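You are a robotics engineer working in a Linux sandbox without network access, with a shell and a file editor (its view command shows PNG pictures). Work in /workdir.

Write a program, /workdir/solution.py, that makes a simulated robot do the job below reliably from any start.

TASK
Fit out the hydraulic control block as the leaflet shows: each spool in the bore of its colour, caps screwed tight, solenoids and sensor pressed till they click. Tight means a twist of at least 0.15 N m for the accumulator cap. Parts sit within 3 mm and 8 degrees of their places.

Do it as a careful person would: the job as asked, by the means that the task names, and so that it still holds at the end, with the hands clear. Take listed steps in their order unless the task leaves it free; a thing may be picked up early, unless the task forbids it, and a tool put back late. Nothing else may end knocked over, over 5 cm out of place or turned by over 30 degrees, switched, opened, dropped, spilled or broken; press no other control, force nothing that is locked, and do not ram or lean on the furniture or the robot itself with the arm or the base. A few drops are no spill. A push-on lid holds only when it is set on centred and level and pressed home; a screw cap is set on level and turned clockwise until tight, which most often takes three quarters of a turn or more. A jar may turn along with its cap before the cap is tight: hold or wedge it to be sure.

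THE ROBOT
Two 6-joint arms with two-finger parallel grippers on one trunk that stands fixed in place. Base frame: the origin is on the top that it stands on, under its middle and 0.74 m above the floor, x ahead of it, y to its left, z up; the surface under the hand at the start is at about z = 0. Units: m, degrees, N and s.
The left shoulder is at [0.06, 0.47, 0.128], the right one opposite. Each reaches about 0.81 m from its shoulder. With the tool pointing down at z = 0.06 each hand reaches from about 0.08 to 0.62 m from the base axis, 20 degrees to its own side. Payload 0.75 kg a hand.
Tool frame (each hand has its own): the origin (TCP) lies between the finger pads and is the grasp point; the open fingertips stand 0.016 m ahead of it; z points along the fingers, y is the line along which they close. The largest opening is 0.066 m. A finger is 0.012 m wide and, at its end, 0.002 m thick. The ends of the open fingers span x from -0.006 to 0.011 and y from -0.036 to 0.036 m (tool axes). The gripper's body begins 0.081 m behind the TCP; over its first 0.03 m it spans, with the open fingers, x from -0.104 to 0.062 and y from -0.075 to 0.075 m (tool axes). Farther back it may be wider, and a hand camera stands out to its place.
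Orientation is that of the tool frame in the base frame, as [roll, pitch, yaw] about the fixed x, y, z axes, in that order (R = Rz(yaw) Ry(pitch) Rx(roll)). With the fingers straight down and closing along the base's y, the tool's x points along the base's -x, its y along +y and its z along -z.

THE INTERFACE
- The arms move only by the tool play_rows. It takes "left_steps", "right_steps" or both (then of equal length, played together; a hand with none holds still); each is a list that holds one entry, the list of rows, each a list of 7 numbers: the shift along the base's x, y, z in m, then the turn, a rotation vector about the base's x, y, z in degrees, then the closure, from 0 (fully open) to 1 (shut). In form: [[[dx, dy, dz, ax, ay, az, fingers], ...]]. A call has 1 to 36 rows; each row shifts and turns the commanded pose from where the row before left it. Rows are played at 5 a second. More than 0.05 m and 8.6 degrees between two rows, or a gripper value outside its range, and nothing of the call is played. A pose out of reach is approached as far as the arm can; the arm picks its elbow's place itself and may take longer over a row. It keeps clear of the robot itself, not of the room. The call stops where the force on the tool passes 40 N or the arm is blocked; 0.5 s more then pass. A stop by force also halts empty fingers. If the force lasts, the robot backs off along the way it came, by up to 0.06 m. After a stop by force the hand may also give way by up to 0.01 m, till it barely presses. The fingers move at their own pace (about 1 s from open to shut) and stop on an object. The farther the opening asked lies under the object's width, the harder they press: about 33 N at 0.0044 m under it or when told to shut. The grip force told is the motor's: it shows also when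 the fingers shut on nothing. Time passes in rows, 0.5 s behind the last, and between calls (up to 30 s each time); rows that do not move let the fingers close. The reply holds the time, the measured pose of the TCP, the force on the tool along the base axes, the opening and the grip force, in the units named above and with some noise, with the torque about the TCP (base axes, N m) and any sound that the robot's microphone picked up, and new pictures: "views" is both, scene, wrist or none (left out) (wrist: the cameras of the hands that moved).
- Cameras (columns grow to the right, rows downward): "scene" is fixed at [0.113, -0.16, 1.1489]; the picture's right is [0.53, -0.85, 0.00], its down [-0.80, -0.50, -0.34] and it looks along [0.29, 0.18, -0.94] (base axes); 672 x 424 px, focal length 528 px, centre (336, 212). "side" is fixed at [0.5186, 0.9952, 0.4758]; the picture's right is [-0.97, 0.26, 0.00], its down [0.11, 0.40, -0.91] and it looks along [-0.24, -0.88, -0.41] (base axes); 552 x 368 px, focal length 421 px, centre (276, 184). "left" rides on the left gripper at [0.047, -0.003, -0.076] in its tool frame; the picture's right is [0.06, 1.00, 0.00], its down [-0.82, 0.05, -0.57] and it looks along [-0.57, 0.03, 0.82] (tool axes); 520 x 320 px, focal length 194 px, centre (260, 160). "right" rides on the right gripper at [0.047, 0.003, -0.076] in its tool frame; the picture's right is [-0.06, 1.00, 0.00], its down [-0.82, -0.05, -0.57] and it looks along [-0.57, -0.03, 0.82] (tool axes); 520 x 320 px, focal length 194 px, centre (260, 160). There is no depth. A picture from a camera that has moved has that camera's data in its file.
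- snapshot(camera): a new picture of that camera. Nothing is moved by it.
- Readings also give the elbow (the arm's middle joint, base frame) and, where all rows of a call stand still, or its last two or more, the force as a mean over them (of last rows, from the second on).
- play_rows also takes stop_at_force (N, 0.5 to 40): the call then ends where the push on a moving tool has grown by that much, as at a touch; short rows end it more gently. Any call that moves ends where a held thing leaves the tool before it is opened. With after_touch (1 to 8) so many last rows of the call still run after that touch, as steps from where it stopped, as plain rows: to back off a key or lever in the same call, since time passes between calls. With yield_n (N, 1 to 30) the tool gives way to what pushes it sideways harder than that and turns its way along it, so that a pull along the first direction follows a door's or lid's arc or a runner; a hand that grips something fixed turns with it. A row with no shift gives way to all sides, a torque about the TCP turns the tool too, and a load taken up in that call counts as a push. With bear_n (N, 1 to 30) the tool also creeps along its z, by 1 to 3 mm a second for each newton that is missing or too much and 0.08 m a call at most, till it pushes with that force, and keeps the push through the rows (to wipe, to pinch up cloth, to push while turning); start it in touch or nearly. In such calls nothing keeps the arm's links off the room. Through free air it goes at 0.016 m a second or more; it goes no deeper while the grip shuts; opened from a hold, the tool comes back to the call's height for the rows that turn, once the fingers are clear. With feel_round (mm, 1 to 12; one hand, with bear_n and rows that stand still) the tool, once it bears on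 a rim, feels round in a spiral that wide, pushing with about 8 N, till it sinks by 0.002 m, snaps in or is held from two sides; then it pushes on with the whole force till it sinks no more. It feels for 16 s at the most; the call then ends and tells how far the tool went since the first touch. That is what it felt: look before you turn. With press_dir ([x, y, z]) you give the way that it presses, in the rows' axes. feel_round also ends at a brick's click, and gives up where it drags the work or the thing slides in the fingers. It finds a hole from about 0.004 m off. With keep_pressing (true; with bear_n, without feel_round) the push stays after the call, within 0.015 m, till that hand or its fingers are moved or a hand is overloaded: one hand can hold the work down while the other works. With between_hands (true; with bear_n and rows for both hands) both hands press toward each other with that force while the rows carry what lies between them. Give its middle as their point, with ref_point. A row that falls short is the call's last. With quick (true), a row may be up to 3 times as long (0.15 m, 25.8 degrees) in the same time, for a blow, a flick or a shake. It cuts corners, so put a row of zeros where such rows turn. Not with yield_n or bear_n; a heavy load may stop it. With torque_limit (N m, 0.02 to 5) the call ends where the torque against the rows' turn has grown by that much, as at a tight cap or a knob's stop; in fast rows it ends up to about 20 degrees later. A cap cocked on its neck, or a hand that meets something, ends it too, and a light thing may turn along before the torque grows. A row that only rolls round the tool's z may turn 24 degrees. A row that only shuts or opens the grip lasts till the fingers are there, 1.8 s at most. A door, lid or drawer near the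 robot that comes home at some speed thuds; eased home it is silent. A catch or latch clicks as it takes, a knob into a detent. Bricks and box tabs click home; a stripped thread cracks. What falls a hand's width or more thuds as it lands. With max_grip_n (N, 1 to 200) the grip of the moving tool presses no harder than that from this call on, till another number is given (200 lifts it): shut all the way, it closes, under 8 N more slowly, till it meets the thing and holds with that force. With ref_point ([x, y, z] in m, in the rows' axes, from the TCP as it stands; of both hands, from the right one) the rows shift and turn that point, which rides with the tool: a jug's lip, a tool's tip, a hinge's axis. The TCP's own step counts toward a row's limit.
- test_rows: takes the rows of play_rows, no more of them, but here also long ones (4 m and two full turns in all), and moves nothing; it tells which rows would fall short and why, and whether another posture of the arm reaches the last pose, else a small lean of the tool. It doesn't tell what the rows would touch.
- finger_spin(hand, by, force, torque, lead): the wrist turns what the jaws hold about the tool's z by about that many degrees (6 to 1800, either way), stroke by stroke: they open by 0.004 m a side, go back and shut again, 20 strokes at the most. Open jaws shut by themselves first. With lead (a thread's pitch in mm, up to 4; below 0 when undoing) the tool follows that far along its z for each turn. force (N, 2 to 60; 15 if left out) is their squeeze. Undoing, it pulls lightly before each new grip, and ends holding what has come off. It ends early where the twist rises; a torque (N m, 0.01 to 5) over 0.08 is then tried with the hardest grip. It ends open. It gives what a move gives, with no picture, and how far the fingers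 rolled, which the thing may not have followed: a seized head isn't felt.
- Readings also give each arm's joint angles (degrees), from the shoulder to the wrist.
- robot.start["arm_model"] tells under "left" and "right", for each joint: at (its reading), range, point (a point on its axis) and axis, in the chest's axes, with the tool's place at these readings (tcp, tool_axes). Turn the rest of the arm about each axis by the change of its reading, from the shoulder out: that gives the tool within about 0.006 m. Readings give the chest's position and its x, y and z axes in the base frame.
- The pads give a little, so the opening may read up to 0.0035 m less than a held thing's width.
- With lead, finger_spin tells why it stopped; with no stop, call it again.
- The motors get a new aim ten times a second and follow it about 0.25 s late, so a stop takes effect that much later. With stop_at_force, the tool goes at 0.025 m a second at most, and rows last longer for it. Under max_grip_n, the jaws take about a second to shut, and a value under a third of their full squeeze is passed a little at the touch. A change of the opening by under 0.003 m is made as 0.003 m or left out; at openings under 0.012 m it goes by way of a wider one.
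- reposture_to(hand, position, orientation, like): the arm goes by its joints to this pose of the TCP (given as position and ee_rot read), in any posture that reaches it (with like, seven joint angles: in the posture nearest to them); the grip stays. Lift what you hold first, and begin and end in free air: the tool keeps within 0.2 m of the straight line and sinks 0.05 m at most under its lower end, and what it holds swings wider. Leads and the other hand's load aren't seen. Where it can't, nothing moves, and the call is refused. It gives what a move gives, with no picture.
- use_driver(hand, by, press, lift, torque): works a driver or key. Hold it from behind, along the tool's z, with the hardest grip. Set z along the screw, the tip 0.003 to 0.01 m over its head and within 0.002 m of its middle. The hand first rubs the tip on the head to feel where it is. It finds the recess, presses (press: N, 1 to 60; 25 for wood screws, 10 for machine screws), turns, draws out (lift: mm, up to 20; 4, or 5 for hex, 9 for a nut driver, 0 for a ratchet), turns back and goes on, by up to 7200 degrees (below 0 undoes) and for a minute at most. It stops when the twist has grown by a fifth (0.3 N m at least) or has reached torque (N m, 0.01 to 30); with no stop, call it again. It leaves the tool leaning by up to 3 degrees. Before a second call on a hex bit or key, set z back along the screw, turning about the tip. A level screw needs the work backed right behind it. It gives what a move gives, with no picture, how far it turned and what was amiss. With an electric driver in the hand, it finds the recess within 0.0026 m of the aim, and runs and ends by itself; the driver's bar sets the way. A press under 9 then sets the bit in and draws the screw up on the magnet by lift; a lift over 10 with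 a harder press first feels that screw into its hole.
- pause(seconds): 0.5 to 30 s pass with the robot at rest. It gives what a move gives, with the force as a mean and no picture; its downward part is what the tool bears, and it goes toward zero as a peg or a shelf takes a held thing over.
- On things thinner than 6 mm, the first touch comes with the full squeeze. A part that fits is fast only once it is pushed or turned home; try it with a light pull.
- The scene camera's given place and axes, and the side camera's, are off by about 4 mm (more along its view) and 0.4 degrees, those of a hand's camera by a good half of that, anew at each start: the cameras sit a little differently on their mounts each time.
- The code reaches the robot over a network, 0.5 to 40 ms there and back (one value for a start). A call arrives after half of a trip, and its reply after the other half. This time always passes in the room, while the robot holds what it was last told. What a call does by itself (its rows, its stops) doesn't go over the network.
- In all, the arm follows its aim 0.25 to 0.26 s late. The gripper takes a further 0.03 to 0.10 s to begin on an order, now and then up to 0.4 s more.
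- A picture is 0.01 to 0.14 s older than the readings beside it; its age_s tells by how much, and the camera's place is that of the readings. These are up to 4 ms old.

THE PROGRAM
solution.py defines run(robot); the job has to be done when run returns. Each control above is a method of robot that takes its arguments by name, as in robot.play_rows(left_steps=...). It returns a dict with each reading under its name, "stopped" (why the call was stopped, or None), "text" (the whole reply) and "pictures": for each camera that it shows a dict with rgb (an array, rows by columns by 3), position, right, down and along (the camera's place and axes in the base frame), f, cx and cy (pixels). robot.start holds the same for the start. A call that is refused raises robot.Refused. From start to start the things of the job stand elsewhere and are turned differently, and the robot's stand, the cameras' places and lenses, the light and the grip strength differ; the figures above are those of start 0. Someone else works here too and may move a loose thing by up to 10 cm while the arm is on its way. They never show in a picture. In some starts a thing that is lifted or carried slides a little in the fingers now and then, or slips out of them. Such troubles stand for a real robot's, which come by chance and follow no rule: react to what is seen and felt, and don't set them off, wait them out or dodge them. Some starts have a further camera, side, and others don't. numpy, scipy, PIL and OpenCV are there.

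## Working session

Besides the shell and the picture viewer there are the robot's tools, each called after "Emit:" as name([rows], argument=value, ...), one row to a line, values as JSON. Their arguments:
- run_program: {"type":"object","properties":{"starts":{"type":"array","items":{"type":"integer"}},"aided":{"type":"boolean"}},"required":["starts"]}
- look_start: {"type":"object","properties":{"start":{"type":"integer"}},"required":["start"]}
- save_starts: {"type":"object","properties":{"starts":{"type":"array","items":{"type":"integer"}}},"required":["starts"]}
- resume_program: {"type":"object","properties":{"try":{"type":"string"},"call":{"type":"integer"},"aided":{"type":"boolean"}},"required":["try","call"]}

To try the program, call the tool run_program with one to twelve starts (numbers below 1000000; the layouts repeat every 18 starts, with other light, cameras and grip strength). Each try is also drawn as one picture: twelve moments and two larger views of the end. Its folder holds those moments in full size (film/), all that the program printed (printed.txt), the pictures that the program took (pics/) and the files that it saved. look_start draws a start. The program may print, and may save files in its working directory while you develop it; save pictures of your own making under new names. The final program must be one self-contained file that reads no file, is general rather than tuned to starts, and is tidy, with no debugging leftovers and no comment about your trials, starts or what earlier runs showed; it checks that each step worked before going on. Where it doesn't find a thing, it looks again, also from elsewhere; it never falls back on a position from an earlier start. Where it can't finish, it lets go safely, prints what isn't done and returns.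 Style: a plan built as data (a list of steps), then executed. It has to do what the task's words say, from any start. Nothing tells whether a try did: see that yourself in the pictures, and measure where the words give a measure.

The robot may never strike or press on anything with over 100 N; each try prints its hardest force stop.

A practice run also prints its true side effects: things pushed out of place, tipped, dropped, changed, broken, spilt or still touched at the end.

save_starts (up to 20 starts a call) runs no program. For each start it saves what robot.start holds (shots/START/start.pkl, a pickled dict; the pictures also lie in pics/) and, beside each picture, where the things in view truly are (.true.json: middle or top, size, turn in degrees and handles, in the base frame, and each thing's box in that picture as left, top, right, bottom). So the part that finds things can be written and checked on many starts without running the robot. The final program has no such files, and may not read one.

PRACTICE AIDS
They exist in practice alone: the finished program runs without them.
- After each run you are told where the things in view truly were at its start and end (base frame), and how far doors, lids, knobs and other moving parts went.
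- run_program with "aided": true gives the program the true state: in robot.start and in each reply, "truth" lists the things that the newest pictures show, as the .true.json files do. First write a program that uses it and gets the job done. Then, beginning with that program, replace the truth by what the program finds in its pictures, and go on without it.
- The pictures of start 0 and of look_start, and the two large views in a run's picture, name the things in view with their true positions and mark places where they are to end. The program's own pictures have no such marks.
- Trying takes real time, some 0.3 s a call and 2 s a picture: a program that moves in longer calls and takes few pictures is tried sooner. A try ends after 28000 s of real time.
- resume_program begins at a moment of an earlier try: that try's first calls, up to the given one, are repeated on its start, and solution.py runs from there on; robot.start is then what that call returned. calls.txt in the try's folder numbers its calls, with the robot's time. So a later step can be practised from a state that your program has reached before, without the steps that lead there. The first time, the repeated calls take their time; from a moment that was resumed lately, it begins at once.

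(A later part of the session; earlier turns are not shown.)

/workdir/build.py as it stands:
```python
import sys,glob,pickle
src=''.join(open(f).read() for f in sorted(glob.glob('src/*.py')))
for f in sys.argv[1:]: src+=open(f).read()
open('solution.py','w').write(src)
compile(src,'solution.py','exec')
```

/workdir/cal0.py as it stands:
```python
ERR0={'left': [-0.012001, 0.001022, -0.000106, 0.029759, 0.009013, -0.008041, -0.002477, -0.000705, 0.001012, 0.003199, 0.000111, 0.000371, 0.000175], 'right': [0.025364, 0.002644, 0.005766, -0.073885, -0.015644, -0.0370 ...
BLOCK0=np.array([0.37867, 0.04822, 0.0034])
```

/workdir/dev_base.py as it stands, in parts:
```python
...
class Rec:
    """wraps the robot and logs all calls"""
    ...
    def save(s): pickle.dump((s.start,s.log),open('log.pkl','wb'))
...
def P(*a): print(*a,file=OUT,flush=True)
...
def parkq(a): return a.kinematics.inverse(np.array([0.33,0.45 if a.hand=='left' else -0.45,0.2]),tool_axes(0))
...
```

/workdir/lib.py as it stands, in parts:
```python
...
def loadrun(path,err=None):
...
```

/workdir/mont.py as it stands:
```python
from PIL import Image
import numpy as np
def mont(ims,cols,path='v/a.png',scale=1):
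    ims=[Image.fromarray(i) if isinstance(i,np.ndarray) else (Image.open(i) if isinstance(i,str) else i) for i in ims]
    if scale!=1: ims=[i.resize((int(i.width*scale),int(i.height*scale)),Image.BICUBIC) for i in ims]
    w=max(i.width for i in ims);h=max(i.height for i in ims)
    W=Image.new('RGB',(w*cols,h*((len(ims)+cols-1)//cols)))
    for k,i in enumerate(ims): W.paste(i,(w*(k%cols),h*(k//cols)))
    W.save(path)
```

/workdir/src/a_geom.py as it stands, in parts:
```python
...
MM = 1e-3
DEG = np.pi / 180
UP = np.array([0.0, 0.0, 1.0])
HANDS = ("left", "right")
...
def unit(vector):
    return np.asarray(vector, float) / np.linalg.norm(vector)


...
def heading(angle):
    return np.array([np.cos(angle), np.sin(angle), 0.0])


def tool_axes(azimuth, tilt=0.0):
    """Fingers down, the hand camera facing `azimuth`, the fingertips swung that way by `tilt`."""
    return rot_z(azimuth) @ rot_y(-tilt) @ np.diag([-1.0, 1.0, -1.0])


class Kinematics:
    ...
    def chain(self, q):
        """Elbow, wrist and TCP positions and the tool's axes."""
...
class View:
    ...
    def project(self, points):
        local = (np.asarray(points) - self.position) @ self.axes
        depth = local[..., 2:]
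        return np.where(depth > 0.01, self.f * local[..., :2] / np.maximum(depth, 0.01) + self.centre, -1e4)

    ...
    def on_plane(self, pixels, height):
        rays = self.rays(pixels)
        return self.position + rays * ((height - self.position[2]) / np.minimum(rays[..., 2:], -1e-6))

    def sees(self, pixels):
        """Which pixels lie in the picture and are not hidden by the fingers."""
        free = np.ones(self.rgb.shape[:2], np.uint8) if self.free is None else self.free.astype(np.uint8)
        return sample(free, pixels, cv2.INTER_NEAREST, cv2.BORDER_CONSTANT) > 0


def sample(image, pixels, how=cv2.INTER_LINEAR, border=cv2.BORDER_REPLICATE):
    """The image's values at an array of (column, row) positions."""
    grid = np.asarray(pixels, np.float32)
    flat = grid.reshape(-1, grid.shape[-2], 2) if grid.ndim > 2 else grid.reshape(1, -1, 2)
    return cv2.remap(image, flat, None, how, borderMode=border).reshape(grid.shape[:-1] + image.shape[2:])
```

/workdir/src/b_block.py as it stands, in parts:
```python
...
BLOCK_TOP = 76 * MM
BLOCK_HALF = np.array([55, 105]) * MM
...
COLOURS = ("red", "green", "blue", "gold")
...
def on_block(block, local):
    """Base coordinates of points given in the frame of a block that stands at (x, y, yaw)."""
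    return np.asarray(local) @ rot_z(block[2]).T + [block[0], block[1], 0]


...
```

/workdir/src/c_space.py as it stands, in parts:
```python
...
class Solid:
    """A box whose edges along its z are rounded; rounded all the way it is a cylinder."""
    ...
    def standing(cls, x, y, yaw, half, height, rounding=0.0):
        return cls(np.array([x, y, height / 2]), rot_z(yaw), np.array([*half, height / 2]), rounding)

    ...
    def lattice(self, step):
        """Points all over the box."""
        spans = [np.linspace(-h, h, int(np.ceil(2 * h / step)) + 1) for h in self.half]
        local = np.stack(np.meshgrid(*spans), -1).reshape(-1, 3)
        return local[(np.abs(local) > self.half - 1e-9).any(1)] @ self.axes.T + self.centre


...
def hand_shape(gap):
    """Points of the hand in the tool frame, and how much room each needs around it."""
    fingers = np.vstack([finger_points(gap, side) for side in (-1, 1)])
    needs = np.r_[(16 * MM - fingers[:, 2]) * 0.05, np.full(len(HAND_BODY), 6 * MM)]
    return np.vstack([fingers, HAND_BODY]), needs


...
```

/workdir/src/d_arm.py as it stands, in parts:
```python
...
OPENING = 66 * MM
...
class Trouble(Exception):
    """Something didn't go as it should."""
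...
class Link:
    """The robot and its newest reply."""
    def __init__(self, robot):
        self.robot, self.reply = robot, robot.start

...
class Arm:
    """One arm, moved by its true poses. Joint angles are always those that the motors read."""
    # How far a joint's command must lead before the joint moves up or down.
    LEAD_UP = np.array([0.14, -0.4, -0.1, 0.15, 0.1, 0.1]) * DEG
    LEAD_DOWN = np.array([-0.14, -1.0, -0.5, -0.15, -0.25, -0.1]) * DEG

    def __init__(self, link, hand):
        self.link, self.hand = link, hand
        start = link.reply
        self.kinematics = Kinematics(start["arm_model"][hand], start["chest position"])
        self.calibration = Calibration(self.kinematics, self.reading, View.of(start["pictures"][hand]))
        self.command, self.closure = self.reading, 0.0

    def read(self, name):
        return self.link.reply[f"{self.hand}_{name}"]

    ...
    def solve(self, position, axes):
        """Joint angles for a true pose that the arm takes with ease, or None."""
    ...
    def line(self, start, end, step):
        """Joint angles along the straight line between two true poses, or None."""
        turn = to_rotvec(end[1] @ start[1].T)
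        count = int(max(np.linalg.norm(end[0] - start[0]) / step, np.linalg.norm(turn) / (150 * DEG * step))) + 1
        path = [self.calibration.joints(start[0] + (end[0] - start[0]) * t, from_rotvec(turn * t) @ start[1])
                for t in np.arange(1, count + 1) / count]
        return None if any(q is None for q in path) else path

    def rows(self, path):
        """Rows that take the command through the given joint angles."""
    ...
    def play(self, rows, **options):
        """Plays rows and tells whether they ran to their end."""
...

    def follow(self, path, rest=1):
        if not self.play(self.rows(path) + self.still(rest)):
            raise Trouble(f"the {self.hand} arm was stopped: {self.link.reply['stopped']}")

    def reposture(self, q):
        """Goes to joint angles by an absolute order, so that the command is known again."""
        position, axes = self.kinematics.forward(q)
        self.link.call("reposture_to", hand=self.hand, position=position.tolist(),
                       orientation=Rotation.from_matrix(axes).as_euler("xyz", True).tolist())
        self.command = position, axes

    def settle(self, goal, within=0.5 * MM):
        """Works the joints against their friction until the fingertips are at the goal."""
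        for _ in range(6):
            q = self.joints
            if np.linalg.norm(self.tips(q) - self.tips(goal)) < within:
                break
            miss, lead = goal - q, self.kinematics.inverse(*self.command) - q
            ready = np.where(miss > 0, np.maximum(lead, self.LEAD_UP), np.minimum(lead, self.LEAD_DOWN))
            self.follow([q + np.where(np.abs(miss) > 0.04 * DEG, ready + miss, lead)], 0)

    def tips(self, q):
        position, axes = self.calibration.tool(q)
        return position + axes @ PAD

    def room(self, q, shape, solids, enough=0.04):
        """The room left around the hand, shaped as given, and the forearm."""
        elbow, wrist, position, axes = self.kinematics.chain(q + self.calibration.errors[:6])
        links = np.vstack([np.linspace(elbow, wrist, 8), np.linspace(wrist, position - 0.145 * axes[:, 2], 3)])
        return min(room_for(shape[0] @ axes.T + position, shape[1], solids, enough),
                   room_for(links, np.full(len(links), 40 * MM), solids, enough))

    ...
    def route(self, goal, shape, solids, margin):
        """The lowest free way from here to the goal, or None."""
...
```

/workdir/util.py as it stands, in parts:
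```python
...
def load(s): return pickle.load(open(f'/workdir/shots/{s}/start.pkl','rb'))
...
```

```bash
cd /workdir && cat runs/010_start0/out.txt | sed 's/  */ /g; s/0\././g'
```

```text
still1
[[ .16 .15 .13 .15 .14 .13 .12 .09 .08 .08]
 [ .16 .16 .21 .2 .2 .2 .19 .26 .25 .26]
 [-.06 -.02 -.07 .03 .07 .11 .14 .04 .07 .1 ]
 [ .03 .04 .04 .04 .04 .04 .05 .06 .06 .06]
 [ .26 .22 .31 .23 .19 .15 .13 .26 .24 .2 ]
 [ .42 .4 .39 .41 .39 .38 .37 .34 .33 .33]
 [-1.2 -1.2 -1.2 -1.4 -1.4 -1.4 -1.4 -1.3 -1.3 -1.3 ]
 [-.7 -.6 -.5 -.5 -.4 -.3 -.2 -.1 -. -. ]
 [-1. -1.2 -1.4 -1.8 -2. -2.2 -2.3 -2.3 -2.4 -2.6 ]]
still8
[[ .07 .06 .11 .1 .09 .08]
 [ .25 .31 .33 .33 .39 .41]
 [ .21 .17 .21 .25 .21 .22]
 [ .06 .05 -.07 -.07 -.06 -.06]
 [ .1 .17 .12 .08 .16 .13]
 [ .31 .41 .52 .51 .49 .48]
 [-1.4 -1.4 -1.4 -1.4 -1.4 -1.3 ]
 [ .2 .3 .3 .4 .5 .5 ]
 [-3.1 -3.4 -3.7 -3.9 -4.2 -4.4 ]]
pause
[[ .07 .07 .07 .07]
 [ .41 .41 .42 .43]
 [ .25 .26 .28 .3 ]
 [-.06 -.06 -.06 -.06]
 [ .1 .09 .07 .03]
 [ .47 .47 .47 .47]
 [-1.3 -1.3 -1.3 -1.3 ]
 [ .6 .6 .6 .6 ]
 [-4.5 -4.6 -4.7 -4.9 ]]
steps
[[ .07 .03 .04 .02 .02 .25 .37 .41 .42 .43 .44 .57 .58 .61]
 [ .43 .47 .46 .44 .44 .48 .44 .46 .59 .67 .66 .66 .7 .86]
 [ .3 .27 .31 .45 .46 .5 .88 .98 .91 .82 .85 .99 1.06 1.02]
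 [ -.06 .12 .12 .47 .47 .43 .41 .41 .77 .78 .78 .75 1.28 1.29]
 [ .03 .11 .09 .66 .64 .66 .42 .4 1.11 1.23 1.2 1.06 1.12 1.41]
 [ .47 .06 .07 .01 .01 .84 .96 1. .97 .97 .98 1.13 1.12 1.25]
 [ -1.3 -1.6 -1.7 -4.4 -4.4 -5.5 -6.8 -7.3 -9.7 -9.7 -9.8 -1.5 -12. -12.7 ]
 [ .6 .4 .4 1.2 1.2 .1 .1 .1 .4 .3 .3 -.3 -1.4 -1.1 ]
 [ -4.9 -5.1 -5.2 -6.2 -6.3 -6.8 -8.5 -9.2 -1.2 -1.3 -1.4 -11.1 -11.8 -12.8 ]]
rep steps
[[ .63 .62 .64 .62 .58 .4 .35 .28 .32 .27 .27 .25 .25 .23]
 [ .97 .95 .95 .97 .97 1.02 1. 1.06 1.02 .99 .96 .98 1.05 .99]
 [ 1. 1.04 .98 .93 1.02 .92 .94 .84 .9 .62 .64 .61 .44 .48]
 [ 1.31 1.29 1.29 1.3 .87 .9 .97 .68 .56 .66 .35 .34 .02 .02]
 [ 1.62 1.39 1.45 1.48 1.12 1.07 .87 .73 .62 .73 .44 .46 .47 .38]
 [ 1.26 1.26 1.27 1.26 1.19 1. .43 .27 .37 .27 .2 .28 .33 .3 ]
 [-13.3 -12.8 -12.8 -12.6 -11. -9.7 -9.2 -7.5 -7.4 -6.6 -5.3 -5.1 -3.9 -3.7 ]
 [ -.9 -1.2 -1.3 -1.3 -.5 .1 -.2 .4 .4 -.2 .1 .2 .5 .6 ]
 [-13.6 -13.6 -13.3 -13.2 -13.5 -13.3 -13.2 -13. -12.9 -11.2 -11. -1.9 -1.5 -1.3 ]]
updown fast
[[ .16 .16 .17 .15 .09 .08 .05 .08]
 [ .63 .65 .62 .57 .55 .54 .5 .5 ]
 [ .45 .14 .14 .25 .18 .2 .1 -.11]
 [-. -.01 -. -. . . . -. ]
 [-.02 .17 .29 .24 .12 .12 .06 .28]
 [ .24 .24 .25 .23 .17 .16 .13 .15]
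 [-2.2 -1.5 -1.9 -2.1 -1.3 -1.3 -.6 -.5 ]
 [ .2 -.3 -.1 .2 .1 .2 . -.3 ]
 [-7.2 -5.7 -5.6 -5.8 -5.2 -5.2 -4.3 -3.2 ]]
updown slow
[[ .06 .02 .03 .04 .04 .03 -.03 -. ]
 [ .47 .43 .37 .36 .37 .34 .35 .28]
 [-.29 .08 .25 .17 -.07 -.03 -.11 .11]
 [-.01 .01 . . -. . .01 .01]
 [ .28 .15 .04 .13 .26 .25 .22 .17]
 [ .15 .1 .11 .12 .12 .1 .05 .07]
 [ .2 -.7 -1.1 -1.1 -.5 -.6 . -.8 ]
 [-.7 .3 .5 .4 . .2 .2 .6 ]
 [-2. -3.7 -4.2 -3.7 -2.5 -2.5 -2.1 -2.8 ]]
updown saf
[[-.02 -. .03 .02 .01 -.01 .03 -.01]
 [ .25 .33 .27 .28 .25 .24 .21 .26]
 [ .28 -.25 -.08 .13 .26 .1 -.13 -.11]
 [ .01 -. -. . . .01 -.01 .01]
 [-.07 .28 .27 .15 .04 .22 .28 .31]
 [ .05 .07 .11 .09 .09 .07 .11 .06]
 [-.7 .3 -.5 -.9 -1.1 -.9 -.3 -.3 ]
 [ .7 -.2 .1 .5 .7 .7 . .3 ]
 [-3.4 -1.2 -1.7 -2.9 -3.4 -2.5 -1. -1.5 ]]
```

```bash
cd /workdir && python3 - <<'EOF'
s=open('src/d_arm.py').read()
a=s.index('    # How far a joint');b=s.index('    def __init__(self, link, hand)')
s=s[:a]+'    BACK_OFF = np.array([-0.6, -0.7, -0.7, -0.9, 0.9, -0.9]) * DEG\n\n'+s[b:]
s=s.replace('''        self.command, self.closure = self.reading, 0.0
''','''        self.command, self.closure, self.trim = self.reading, 0.0, np.zeros(6)
''')
a=s.index('    def follow(');b=s.index('    def reposture(')
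s=s[:a]+'''    def lag(self, q, way):
        """How far the joints stay beyond their command after moving up (way 1) or down (-1), or at rest (0)."""
        _, wrist, position, _ = self.kinematics.chain(q)
        inner, outer = (np.hypot(*(p - self.kinematics.shoulder)[:2]) for p in (wrist, position))
        sag = [0, 2.6 * inner + 0.85 * outer - 0.3, 0.42,
               -0.5 * np.sin(q[3]) * np.sin(q[4]) * np.sin(q[1] + q[2]), 0.65 * (outer - inner), 0]
        friction = [0.17, 0.25 + 1.7 * inner, 0.47, 0.15, 0.3, 0.15]
        return (np.array(sag) - way * np.array(friction)) * DEG

    def leading(self, path):
        """Commands that run ahead of a path by the joints' lag, and one that then holds its end."""
        commands, last, way = [], self.joints, np.zeros(6)
        for q in path:
            moves = np.abs(q - last) > 0.06 * DEG
            way, last = np.where(moves, np.sign(q - last), way), np.where(moves, q, last)
            commands.append(q + self.trim - self.lag(q, way))
        return commands + [commands[-1], path[-1] + self.trim - self.lag(path[-1], 0)]

    def follow(self, path, **options):
        if not self.play(self.rows(self.leading(path)), **options):
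            raise Trouble(f"the {self.hand} arm was stopped: {self.link.reply['stopped']}")

'''+s[b:]
a=s.index('    def settle(');b=s.index('    def tips(')
s=s[:a]+'''    def settle(self, goal, within):
        """Takes each joint that is off back a little and up to the goal anew, until the fingertips are there."""
        for _ in range(8):
            q = self.joints
            shares = np.array([self.tips(goal + turn) - self.tips(goal) for turn in np.diag(q - goal)]) * [1, 1, 0.4]
            if np.linalg.norm(shares.sum(0)) < within:
                break
            sizes = np.linalg.norm(shares, axis=1)
            off = sizes > max(0.6 * within, 0.4 * sizes.max())
            target = np.where(off, goal, q)
            self.follow([target + off * self.BACK_OFF] * 2 + [target])
            self.trim += 0.6 * off * (goal - self.joints)

'''+s[b:]
open('src/d_arm.py','w').write(s)
EOF
cat > e11.py <<'EOF'
def run(robot):
    rec=Rec(robot);link=Link(rec);arms={h:Arm(link,h) for h in HANDS};sh=hand_shape(OPENING)
    solids=[Solid.standing(0,0,0,(0.03,0.03),1.0,0.03),Solid.standing(0.4,0,0,(1,1),0.08),Solid.standing(0.7,0,0,(0.13,0.4),0.3)]
    rng=np.random.default_rng(1)
    try:
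        for h in HANDS: a=arms[h];a.reposture(a.joints);a.follow(a.route(parkq(a),sh,solids,0.02))
        for h in HANDS:
            a=arms[h];n=0
            while n<8:
                p=np.array([rng.uniform(0.15,0.45),rng.uniform(-0.2,0.2),0.14]);R=tool_axes(rng.uniform(-2,2),rng.choice([0,0,20,45])*DEG)
                q0,q1=a.solve(p+UP*0.025,R),a.solve(p,R)
                if q0 is None or q1 is None or a.room(q1,sh,solids)<0.025: continue
                n+=1;a.trim[:]=0
                a.follow(a.route(q0,sh,solids,0.02));err=lambda q:((a.tips(a.joints)-a.tips(q))*1e3).round(1)
                e=err(q0);a.follow(a.line((p+UP*0.025,R),(p,R),0.01));i=len(rec.log)
                e0=err(q1);a.settle(q1,0.5*MM);e1=err(q1);n_it=len(rec.log)-i;es=[]
                for k in (1,2):
                    path=a.line((p-UP*0.007*(k-1),R),(p-UP*0.007*k,R),0.003);a.follow(path);es.append(err(path[-1]))
                P((q1/DEG).round().astype(int),e,e0,n_it,e1,*es)
            a.follow(a.route(parkq(a),sh,solids,0.02))
    finally: rec.save()
EOF
python3 build.py dev_base.py e11.py
```

```text
(no output)
```

Emit:
run_program(starts=[1])

```text
start 1: the program ran to its end; ended at 267 s after 151 calls; force stops 0; side effects: none; picture: runs/011_start1/film.png
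truly, at the start (base frame, m): valve spring middle [0.199, 0.261, 0.01], turned -90.0 degrees; red spool middle [0.511, -0.066, 0.017], turned 86.0 degrees; valve spring middle [0.594, 0.333, 0.01], turned -86.0 degrees; green spool middle [0.362, 0.507, 0.017], turned 33.0 degrees; valve spring middle [0.257, 0.132, 0.01], turned 93.0 degrees; blue spool middle [0.248, 0.187, 0.017], turned 101.0 degrees; valve spring middle [0.524, 0.105, 0.01], turned 14.0 degrees; gold spool middle [0.259, -0.029, 0.017], turned 89.0 degrees; accumulator spring middle [0.442, 0.137, 0.011], turned -146.0 degrees; accumulator piston middle [0.34, 0.138, 0.008], turned 166.0 degrees; accumulator spring middle [0.229, 0.395, 0.011], turned -60.0 degrees; accumulator piston middle [0.139, 0.269, 0.008], turned -99.0 degrees; oil strainer middle [0.512, -0.255, 0.018], turned 34.0 degrees; shift solenoid middle [0.224, 0.028, 0.014], turned -106.0 degrees; shift solenoid middle [0.419, -0.467, 0.014], turned -75.0 degrees; shift solenoid middle [0.161, -0.105, 0.014], turned 69.0 degrees
truly, at the end (base frame, m): valve spring middle [0.199, 0.261, 0.01], turned -90.0 degrees; red spool middle [0.511, -0.066, 0.017], turned 86.0 degrees; valve spring middle [0.594, 0.333, 0.01], turned -86.0 degrees; green spool middle [0.362, 0.507, 0.017], turned 33.0 degrees; valve spring middle [0.257, 0.132, 0.01], turned 93.0 degrees; blue spool middle [0.248, 0.187, 0.017], turned 101.0 degrees; valve spring middle [0.524, 0.105, 0.01], turned 14.0 degrees; gold spool middle [0.259, -0.029, 0.017], turned 89.0 degrees; accumulator spring middle [0.442, 0.137, 0.011], turned -146.0 degrees; accumulator piston middle [0.34, 0.138, 0.008], turned 166.0 degrees; accumulator spring middle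 [0.229, 0.395, 0.011], turned -60.0 degrees; accumulator piston middle [0.139, 0.269, 0.008], turned -99.0 degrees; oil strainer middle [0.512, -0.255, 0.018], turned 34.0 degrees; shift solenoid middle [0.224, 0.028, 0.014], turned -106.0 degrees; shift solenoid middle [0.419, -0.467, 0.014], turned -75.0 degrees; shift solenoid middle [0.161, -0.105, 0.014], turned 69.0 degrees
```

```bash
cd /workdir && cat runs/011_start1/out.txt | sed 's/  */ /g'
```

```text
[ 34 -9 130 55 40 -85] [ 0.7 -1.4 2.4] [0.6 0. 0.6] 7 [ 0.3 -0.2 0.6] [-1.5 0.6 -0.3] [-0.7 0.7 -0.2]
[ 51 15 99 51 51 -86] [-0.9 -0. -0.1] [ 0.2 -0.5 0.6] 3 [-0.1 -0. -0.1] [-0.2 0.5 -0.3] [-0.9 0.7 -0.2]
[ 70 35 55 0 90 -14] [ 0.2 0.4 -1.3] [-0.3 -0.6 -1. ] 8 [ 0.7 -2.8 0.8] [-1.3 0.8 -2.7] [ 0.1 2.6 -1.4]
[ 58 15 99 -12 22 16] [-0.9 -1.2 -2.6] [0.3 0.6 1.5] 5 [-0.2 -0.4 0.6] [-0.4 1. -0.4] [-0. -0.1 0.3]
[ 64 -6 114 0 72 68] [ 1.7 -0.1 -1.6] [-0.1 -0.5 0. ] 0 [-0.1 -0.5 0. ] [-0.1 -1.7 -0.8] [-0.1 -0.2 -0.4]
[52 20 80 0 80 78] [-1.1 0.9 0.2] [0.4 0.3 0.2] 0 [0.4 0.3 0.2] [ 0.6 0. -0.5] [ 0.6 -0.7 0. ]
[ 52 7 101 11 55 -33] [-0.6 -1.2 -0.7] [ 0.4 -1.1 0.3] 8 [ 1.5 -1.2 2.7] [-0.7 -1. -1.7] [ 0.3 -0.7 -1.6]
[ 43 24 73 0 83 129] [ 0.3 -0.4 -0.2] [-0.8 1.7 -0.4] 8 [ 0.6 0.5 -1.1] [-1.2 -0.3 -0.6] [-0.5 0.1 -1. ]
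[ 58 -4 112 0 72 24] [-0.4 0.3 1. ] [-0. 0.1 0.3] 0 [-0. 0.1 0.3] [-0.2 0.2 -0.3] [-0.1 0.6 1.1]
[ 67 5 113 41 25 -56] [ 1.9 -0.3 1.9] [-0. 0.9 2.6] 4 [ 0.4 -0.2 -0.1] [-0.6 0.4 0.2] [0.6 0.9 0.6]
[46 7 98 0 75 7] [ 0.8 -0.1 -2.2] [-0.6 0.8 1. ] 8 [1.1 1.2 2.8] [-0.8 -1.3 -1.7] [-0.7 -0.5 -1.4]
[ 41 19 81 0 80 -34] [1.1 1. 0.5] [0.1 0.3 1.4] 4 [-0. 0.1 1. ] [ 0.6 0.9 -0.3] [ 0.2 0. -0.5]
[63 18 82 0 80 19] [-0.7 1.2 0.2] [1.4 1.1 0.1] 2 [ 0.3 -0.1 0.8] [-0.8 -1.1 0.1] [-0.3 -0.2 -0.4]
[55 6 99 0 74 25] [0.8 1.8 0.5] [0.4 0.9 1.9] 8 [0.6 1.1 1.1] [-0.8 -0.3 -0.2] [-1.2 -1. -1.5]
[65 26 70 0 84 27] [-0.1 -0.1 1.8] [-0.1 -0.6 0.7] 8 [-0.2 0.1 1. ] [-0.8 -0.8 0.1] [0.5 0.8 0.5]
[ 64 27 71 5 63 -15] [ 1. -0.1 0.9] [-0.4 1. 2.9] 8 [-1.2 0.2 0.8] [ 0. -0.1 -2.3] [-1.2 -1.3 -2.3]
```

```bash
cd /workdir
python3 - <<'EOF'
s=open('src/d_arm.py').read()
a=s.index('    def settle(');b=s.index('    def tips(')
s=s[:a]+s[b:]
s=s.replace('    BACK_OFF = np.array([-0.6, -0.7, -0.7, -0.9, 0.9, -0.9]) * DEG\n\n','')
open('src/d_arm.py','w').write(s)
EOF
cat >> lib.py <<'EOF'
import json
def data(s):
    err,b=pickle.load(open(f'/workdir/runs/009_start{s}/cal.pkl','rb'))
    st,L,arms,V=loadrun(f'/workdir/runs/009_start{s}',err)
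    T=[]
    for f in glob.glob(f'/workdir/shots/{s}/pics/*.true.json'):
        for t in json.load(open(f))['things']:
            if not any(u['centre']==t['centre'] for u in T): T.append(t)
    return b,V,T,arms
EOF
python3 - <<'EOF'
exec(open('lib.py').read())
ims=[]
for s in (4,10):
    b,V,T,arms=data(s);print(len(V),len(T),sorted({t['name'] for t in T}))
    xs,ys=np.arange(0.75,-0.05,-0.0015),np.arange(0.72,-0.68,-0.0015)
    G=np.stack([*np.meshgrid(xs,ys,indexing='ij'),np.full((len(xs),len(ys)),0.008)],-1)
    best=np.zeros(G.shape[:2]);im=np.zeros(G.shape,'u1');n=np.zeros(G.shape[:2]);blk=Solid.standing(*b,BLOCK_HALF,BLOCK_TOP)
    for v in V:
        m=v.free.astype('u1');c=v.project(blk.lattice(0.05));c=c[c[:,0]>-9000];cv2.fillConvexPoly(m,cv2.convexHull(c.astype('i4')),0);v.free=m
        px=v.project(G);d=(G-v.position);dep=d@v.axes[:,2];st=-d[...,2]/np.linalg.norm(d,axis=-1)
        q=v.sees(px)*(st>0.6)*194e-3/np.maximum(dep,0.01);n+=q>0.5
        up=q*st**2>best;best=np.where(up,q*st**2,best);im[up]=sample(v.rgb,px)[up]
    ims+=[im,cv2.applyColorMap(np.clip(n*40,0,255).astype('u1'),cv2.COLORMAP_TURBO)[...,::-1].copy()]
mont(ims,2)
EOF
```

```text
58 16 ['accumulator piston', 'accumulator spring', 'blue spool', 'gold spool', 'green spool', 'oil strainer', 'red spool', 'shift solenoid', 'valve spring']Traceback (most recent call last):
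  File "<stdin>", line 9, in <module>
cv2.error: OpenCV(4.12.0) /io/opencv/modules/imgproc/src/drawing.cpp:2404: error: (-215:Assertion failed) points.checkVector(2, CV_32S) >= 0 in function 'fillConvexPoly'
```

View /workdir/v/a.png

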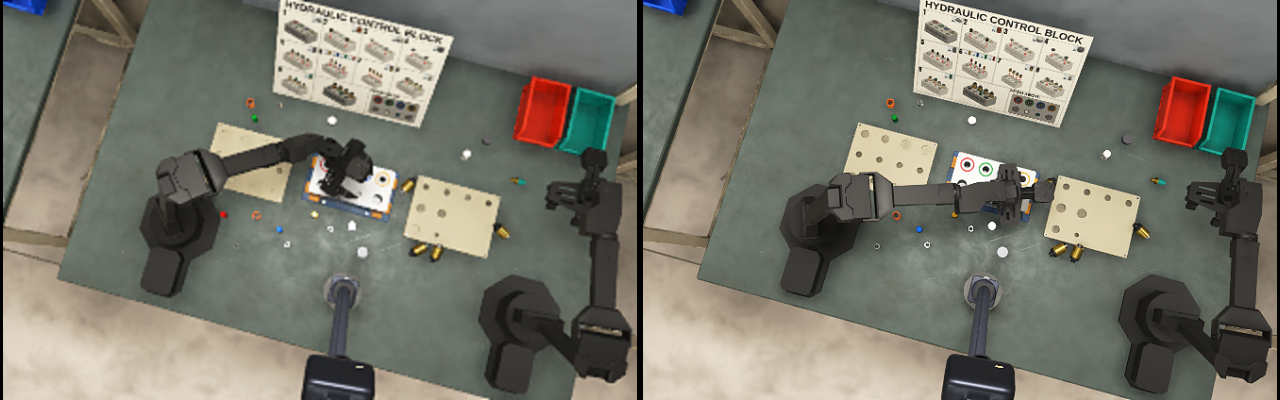

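```bash
cd /workdir && cat >> src/c_space.py <<'EOF'


def covered(view, solids):
    """The pixels in which one of the solids stands."""
    mask = np.zeros(view.rgb.shape[:2], np.uint8)
    for solid in solids:
        pixels = view.project(solid.lattice(max(solid.half.max() / 4, 0.01)))
        pixels = pixels[pixels[:, 0] > -9999]
        if len(pixels) > 2:
            cv2.fillConvexPoly(mask, cv2.convexHull(pixels.round().astype(np.int32)), 1)
    return mask > 0
EOF
rm v/a.png; python3 - <<'EOF'
exec(open('lib.py').read())
ims=[]
for s in (4,10):
    b,V,T,arms=data(s)
    xs,ys=np.arange(0.75,-0.05,-0.0015),np.arange(0.72,-0.68,-0.0015)
    G=np.stack([*np.meshgrid(xs,ys,indexing='ij'),np.full((len(xs),len(ys)),0.008)],-1)
    best=np.zeros(G.shape[:2]);im=np.zeros(G.shape,'u1');n=np.zeros(G.shape[:2]);blk=Solid.standing(*b,BLOCK_HALF,BLOCK_TOP)
    for v in V:
        v.free=v.free&~covered(v,[blk])
        px=v.project(G);d=(G-v.position);dep=d@v.axes[:,2];st=-d[...,2]/np.linalg.norm(d,axis=-1)
        q=v.sees(px)*(st>0.6)*194e-3/np.maximum(dep,0.01);n+=q>0.5
        up=q*st**2>best;best=np.where(up,q*st**2,best);im[up]=sample(v.rgb,px)[up]
    ims+=[im,cv2.applyColorMap(np.clip(n*40,0,255).astype('u1'),cv2.COLORMAP_TURBO)[...,::-1].copy()]
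mont(ims,2)
EOF
```

```text
(no output)
```

View /workdir/v/a.png

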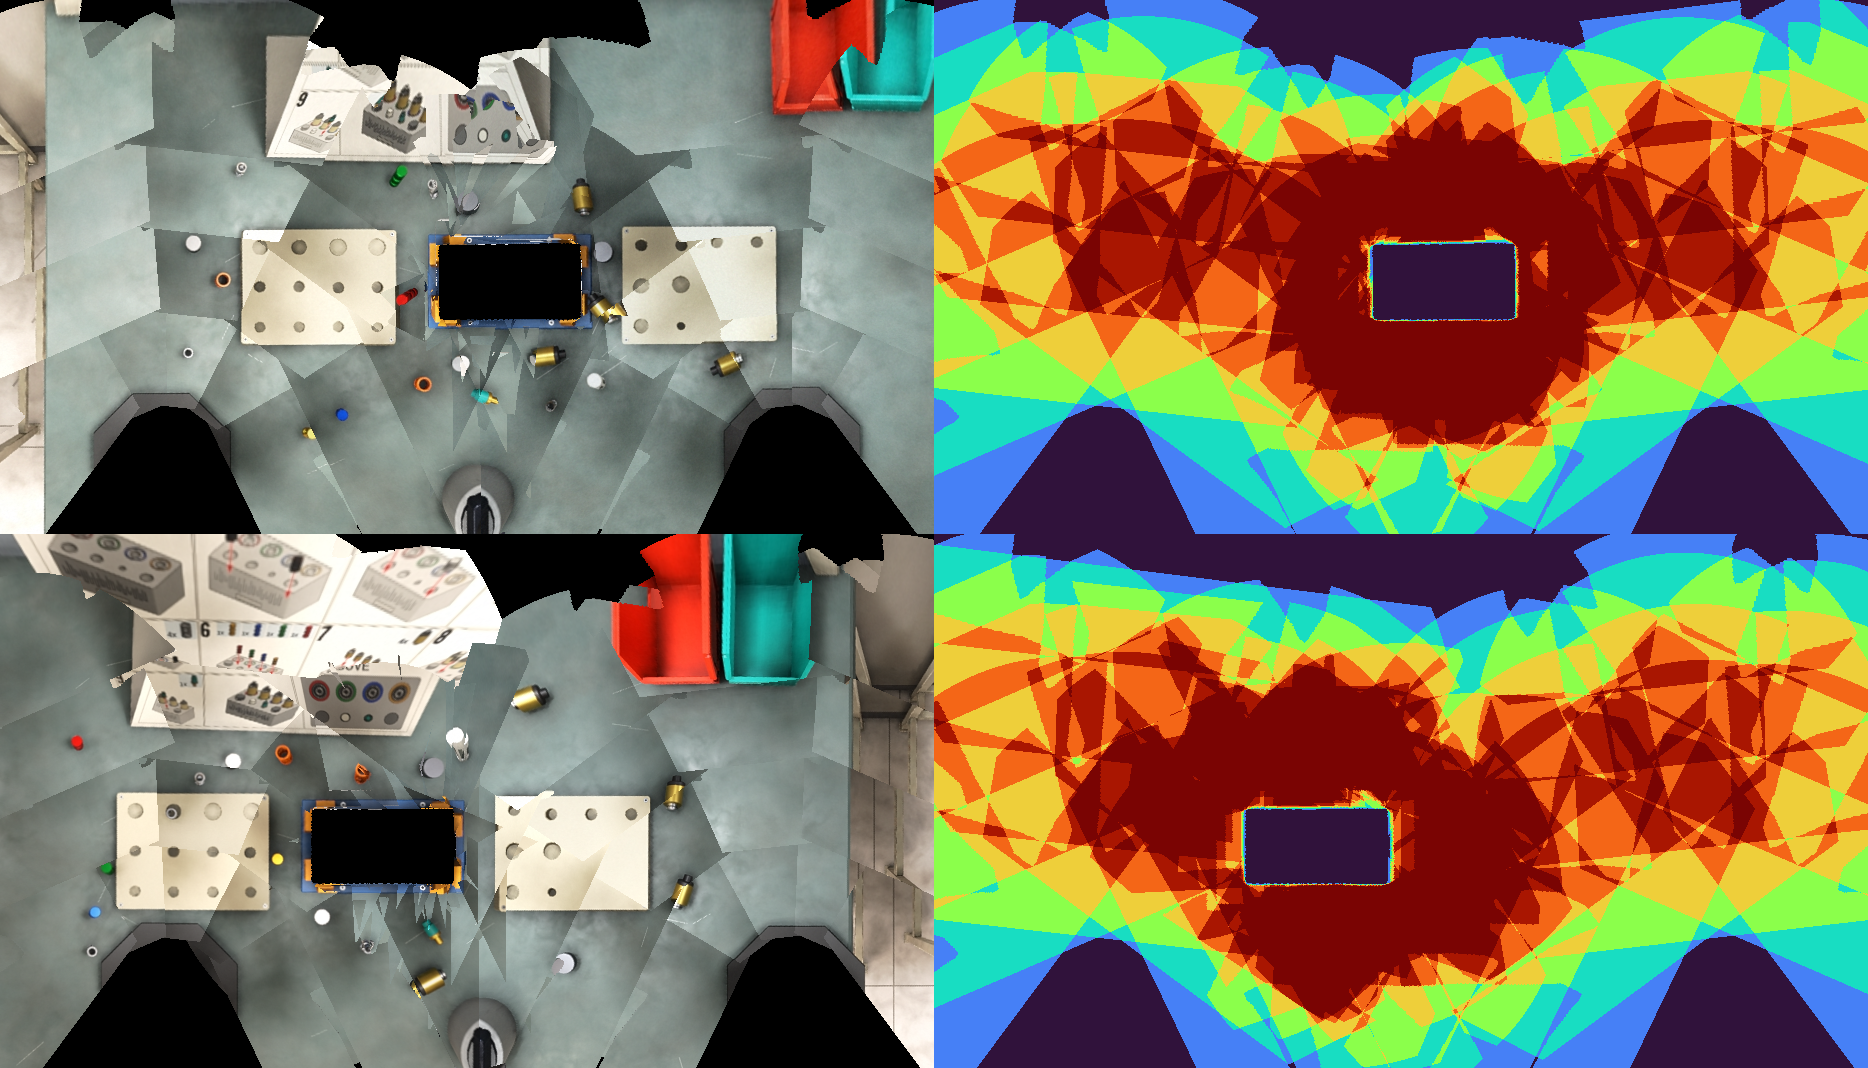

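```bash
cd /workdir && cat > src/e_parts.py <<'EOF'

# ---------------------------------------------------------------- the parts

@dataclass(frozen=True)
class Kind:
    """A turned part. Its sections, from the end that goes into the bore, are (length, radius, colour) in mm."""
    name: str
    sections: tuple

    @property
    def steps(self):
        """Where the sections begin and end, from the middle."""
        ends = np.cumsum([0] + [s[0] for s in self.sections]) * MM
        return ends - ends[-1] / 2

    @property
    def radii(self):
        return np.array([s[1] for s in self.sections]) * MM

    @property
    def length(self):
        return 2 * self.steps[-1]

    @property
    def radius(self):
        return self.radii.max()


KINDS = {kind.name: kind for kind in (
    Kind("accumulator spring", ((22, 10, "orange"),)),
    Kind("accumulator piston", ((16, 11.5, "steel"),)),
    Kind("accumulator cap", ((6, 11.5, "steel"), (14, 15, "grey"))),
    Kind("valve spring", ((20, 7, "wire"),)),
    *(Kind(f"{colour} spool", ((34, 7.5, colour),)) for colour in COLOURS),
    Kind("solenoid", ((9.5, 7.5, "steel"), (29, 14, "gold"), (5, 13.5, "black"), (9.5, 6, "black"))),
    Kind("strainer", ((23, 9.5, "mesh"), (13, 9.5, "white"))),
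    Kind("sensor", ((14, 4.75, "gold"), (5, 9.5, "gold"), (15, 8.5, "teal"), (7, 6, "teal"))))}


def frame_about(axis):
    """Some axes whose z is the given one."""
    x = unit(np.cross(axis, UP if abs(axis[2]) < 0.9 else [1.0, 0, 0]))
    return np.stack([x, np.cross(axis, x), axis], 1)


@dataclass
class Part:
    """A part at a place. Its axis points from the end that goes into the bore to its head."""
    kind: Kind
    centre: np.ndarray
    axis: np.ndarray

    def cast(self, origin, rays):
        """How many ray lengths away each ray meets the part (inf if it doesn't), and on which section."""
        start = origin - self.centre
        z0, dz = start @ self.axis, rays @ self.axis + 1e-12
        a, b = (rays * rays).sum(-1) - dz * dz + 1e-12, rays @ start - z0 * dz
        steps, radii = self.kind.steps[:, None], self.kind.radii[:, None]
        square = b * b - a * (start @ start - z0 * z0 - radii ** 2)
        root, planes = np.sqrt(np.maximum(square, 0)), (steps - z0) / dz
        enter = np.maximum((-b - root) / a, np.minimum(planes[:-1], planes[1:]))
        leave = np.minimum((-b + root) / a, np.maximum(planes[:-1], planes[1:]))
        enter = np.where((square > 0) & (enter < leave), enter, np.inf)
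        return enter.min(0), enter.argmin(0)

    def face(self, eye, step, rim=0.0):
        """Evenly spread points of what an eye sees of the part, with their sections."""
        size = np.hypot(self.kind.length / 2, self.kind.radius)
        span = np.arange(-int(size / step), int(size / step) + 1) * step
        rays = self.centre - eye + np.stack(np.meshgrid(span, span, 0), -1).reshape(-1, 3) @ frame_about(unit(self.centre - eye)).T
        far, section = self.cast(eye, rays)
        hit = np.isfinite(far)
        return eye + rays[hit] * far[hit, None], section[hit]
EOF
cat > t_col.py <<'EOF'
exec(open('lib.py').read())
NAME={'oil strainer':'strainer','shift solenoid':'solenoid'}
def tparts(T):
    out=[]
    for t in T:
        k=KINDS[NAME.get(t['name'],t['name'])];ti=t['tilt']*DEG
        out.append(Part(k,np.array(t['centre']),heading(t['yaw']*DEG)*np.sin(ti)+UP*np.cos(ti)))
    return out
def feats(rgb): 
    x=rgb.astype('f4');s=x.sum(-1)+30
    return np.stack([(x[...,0]-x[...,1])/s,(x[...,2]-x[...,1])/s,np.log(s)],-1)
if __name__=='__main__':
  S={};B=[]
  for s in (1,4,5,7,9,10,13,16):
    b,V,T,arms=data(s);PP=tparts(T)
    if s==5: pass
    for h in HANDS:
      meds=[]
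      for v in V:
        if v.hand!=h: continue
        px=np.stack(np.meshgrid(np.arange(0,520,4),np.arange(0,320,4)),-1).reshape(-1,2);g=v.on_plane(px,0)
        ok=v.sees(px)&(g[:,0]>0)&(g[:,0]<0.55)&(np.abs(g[:,1])<0.55)
        c=sample(v.rgb,px)[ok].astype('f4');f=feats(c);m=(f[:,0]<-0.01)&(f[:,0]>-0.08)&(np.abs(f[:,1])<0.04)
        if m.sum()<100: continue
        med=np.median(c[m],0);meds.append(np.r_[np.median(f[m],0),med[1]])
        gain=np.array([108,124,120])/med
        S.setdefault('bench',[]).append(feats(c[m]*gain)[::20])
        for p in PP:
            if np.linalg.norm(p.centre-v.position)>0.3 or abs(p.axis[2])<0.9 and 0: continue
            if not v.sees(v.project(p.centre[None]))[0] or covered(v,[Solid.standing(*b,BLOCK_HALF,BLOCK_TOP)])[tuple(v.project(p.centre).astype(int)[::-1])]: continue
            k=Kind('x',tuple((l,r-2.5,c) for l,r,c in p.kind.sections));pts,sec=Part(k,p.centre,p.axis).face(v.position,0.003);q=v.project(pts);o=v.sees(q)
            for i,(l,r,cn) in enumerate(k.sections):
                if p.kind.name!='solenoid' or cn=='gold': S.setdefault(p.kind.name[-8:]+cn,[]).append(feats(sample(v.rgb,q)[o&(sec==i)]*gain))
        tr=on_block(b,np.array([[x,y,0.012] for x in (-0.03,0.03) for y in (-0.3,-0.25,0.25,0.3)]));q=v.project(tr);S.setdefault('tray',[]).append(feats(sample(v.rgb,q)[v.sees(q)]*gain))
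      meds=np.array(meds);print(s,h,len(meds),(meds[:,:2].mean(0)*1e3).round(),(meds[:,:2].std(0)*1e3).round(),meds[:,3].min(),meds[:,3].max())
  im=np.full((900,1500,3),255,'u1');rng=np.random.default_rng(0)
  for i,(k,f) in enumerate(S.items()):
    f=np.vstack(f);f[:,2]-=np.log(382);print(k.ljust(16),len(f),*[(np.percentile(f[:,j],[10,50,90])*(1e3,1e3,100)[j]).round().astype(int) for j in range(3)])
EOF
python3 t_col.py
```

```text
1 left 28 [-32. -11.] [2. 4.] 95.0 166.0
1 right 28 [-41. -12.] [3. 3.] 102.0 170.0
4 left 28 [-27. -17.] [3. 1.] 120.0 202.0
4 right 28 [-35. -12.] [2. 1.] 96.0 176.0
5 left 27 [-18. -35.] [2. 1.] 130.0 157.0
5 right 12 [-27. -33.] [1. 0.] 114.0 139.0
7 left 27 [-25. -16.] [2. 1.] 90.0 170.0
7 right 28 [-26.  -9.] [1. 1.] 119.0 173.0
9 left 28 [-31.  -2.] [2. 1.] 93.0 152.0
9 right 28 [-19. -13.] [1. 2.] 86.0 164.0
10 left 27 [-24. -18.] [2. 1.] 105.0 149.0
10 right 28 [-29. -10.] [2. 1.] 124.0 164.0
13 left 28 [-25. -35.] [3. 1.] 128.0 196.0
13 right 28 [-24. -33.] [2. 1.] 128.0 192.0
16 left 28 [-39. -14.] [2. 1.] 109.0 172.0
16 right 28 [-32. -29.] [2. 1.] 98.0 162.0
bench            43353 [-48 -42 -34] [-16 -10  -5] [-21   0  12]
tray             1083 [-18  -6   4] [-38 -27  -5] [40 52 61]
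e springwire     1409 [-40 -19  -5] [-15  -4  11] [-42  -2  39]
ed spoolred      812 [-18 512 667] [-32 -20  -7] [-125  -52  -14]
ld spoolgold     1001 [-34  76 147] [-312 -240  -12] [-77 -14  27]
solenoidgold     6451 [-19  31  70] [-207 -170  -13] [-66 -10  43]
r pistonsteel    2445 [-39 -17  -7] [-14   0  13] [-49  45  65]
r springorange   2230 [ 14 209 337] [-181 -116  -19] [-87 -31  13]
en spoolgreen    487 [-533 -347  -43] [-422 -267  -15] [-121  -45   -5]
ue spoolblue     644 [-184 -138  -43] [ 10 329 425] [-105  -29    7]
strainermesh     435 [-40 -16  -5] [-34 -17  -4] [-60 -10  28]
strainerwhite    619 [-33 -14  -4] [-20  -1  13] [-5 41 64]
```

```bash
cd /workdir && cat > src/f_colour.py <<'EOF'

# ---------------------------------------------------------------- colours

BENCH_RGB = np.array([112.0, 124.0, 119.0])
HUES = {"red": (-14, 25), "orange": (-50, -14), "gold": (-100, -50), "green": (-158, -115), "teal": (-200, -158),
        "blue": (80, 140)}


def ramp(x, low, high):
    return np.clip((x - low) / (high - low), 0, 1)


def shades(rgb):
    """Red and blue against green in thousandths, and the log of the brightness against the bench's."""
    total = rgb.sum(-1) + 30
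    return (1000 * (rgb[..., 0] - rgb[..., 1]) / total, 1000 * (rgb[..., 2] - rgb[..., 1]) / total,
            np.log(total / (BENCH_RGB.sum() + 30)))


def bench_colour(view):
    """The bench's colour in this picture, or None if little of it shows."""
    rows, columns = view.rgb.shape[:2]
    pixels = np.stack(np.meshgrid(np.arange(0, columns, 4), np.arange(0, rows, 4)), -1).reshape(-1, 2)
    x, y, _ = view.on_plane(pixels, 0).T
    rgb = sample(view.rgb, pixels)[view.sees(pixels) & (np.abs(x - 0.3) < 0.35) & (np.abs(y) < 0.62)].astype(float)
    red, blue, light = shades(rgb)
    rgb = rgb[(red < -12) & (red > -80) & (np.abs(blue + 15) < 40) & (light > -0.8)]
    return np.median(rgb, 0) if len(rgb) >= 100 else None


def colour_maps(view, cast):
    """For each colour that a part can have, how much each pixel shows it. `cast` is the bench's usual colour."""
    own = bench_colour(view)
    level = 1.0 if own is None else own.sum() / cast.sum()
    rgb = cv2.GaussianBlur(view.rgb.astype(np.float32), (0, 0), 0.6)
    clipped = ramp(rgb.max(-1), 235, 252)[..., None]
    red, blue, light = shades((rgb * (1 + (BENCH_RGB * level / (cast * level) / np.mean(BENCH_RGB / cast) - 1) * (1 - clipped))
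                               * np.mean(BENCH_RGB / cast) / level).astype(np.float32))
    vivid, hue = ramp(np.hypot(red + 12, blue + 12), 50, 90), np.degrees(np.arctan2(blue, red))
    maps = {name: vivid * ((hue - low) % 360 < high - low) for name, (low, high) in HUES.items()}
    tray = ramp(red, -18, -6) * ramp(-blue, 10, 18)
    plain = np.maximum(ramp(0.385 * (red + 31) + 0.923 * (blue + 13), 8, 18),
                       np.maximum(ramp(light, 0.3, 0.5), ramp(-light, 0.7, 1.0)) * (1 - tray)) * (1 - vivid)
    maps.update(plain=plain, tray=tray * (1 - vivid) * (1 - plain), any=plain + vivid, light=light)
    return maps
EOF
cat > t_map.py <<'EOF'
exec(open('lib.py').read())
def casts(V): return {h:np.median([c for c in (bench_colour(v) for v in V if v.hand==h) if c is not None],0) for h in HANDS}
def paint(v,m):
    col=dict(red=(255,0,0),orange=(255,130,0),gold=(255,230,0),green=(0,200,0),teal=(0,220,220),blue=(0,60,255),plain=(255,255,255),tray=(110,70,40))
    return (np.clip(sum(m[k][...,None]*np.array(c) for k,c in col.items()),0,255)*(0.4+0.6*v.free[...,None])).astype('u1')
if __name__=='__main__':
  ims=[]
  for s,idx in ((4,(3,30)),(5,(5,28)),(9,(14,50)),(13,(8,33)),(16,(20,35)),(10,(25,31))):
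    b,V,T,arms=data(s);cs=casts(V)
    for i in idx:
        v=V[i];m=colour_maps(v,cs[v.hand]);ims+=[v.rgb[:170,30:490],paint(v,m)[:170,30:490]]
  mont(ims,4)
EOF
rm -f v/a.png; python3 t_map.py
```

```text
(no output)
```

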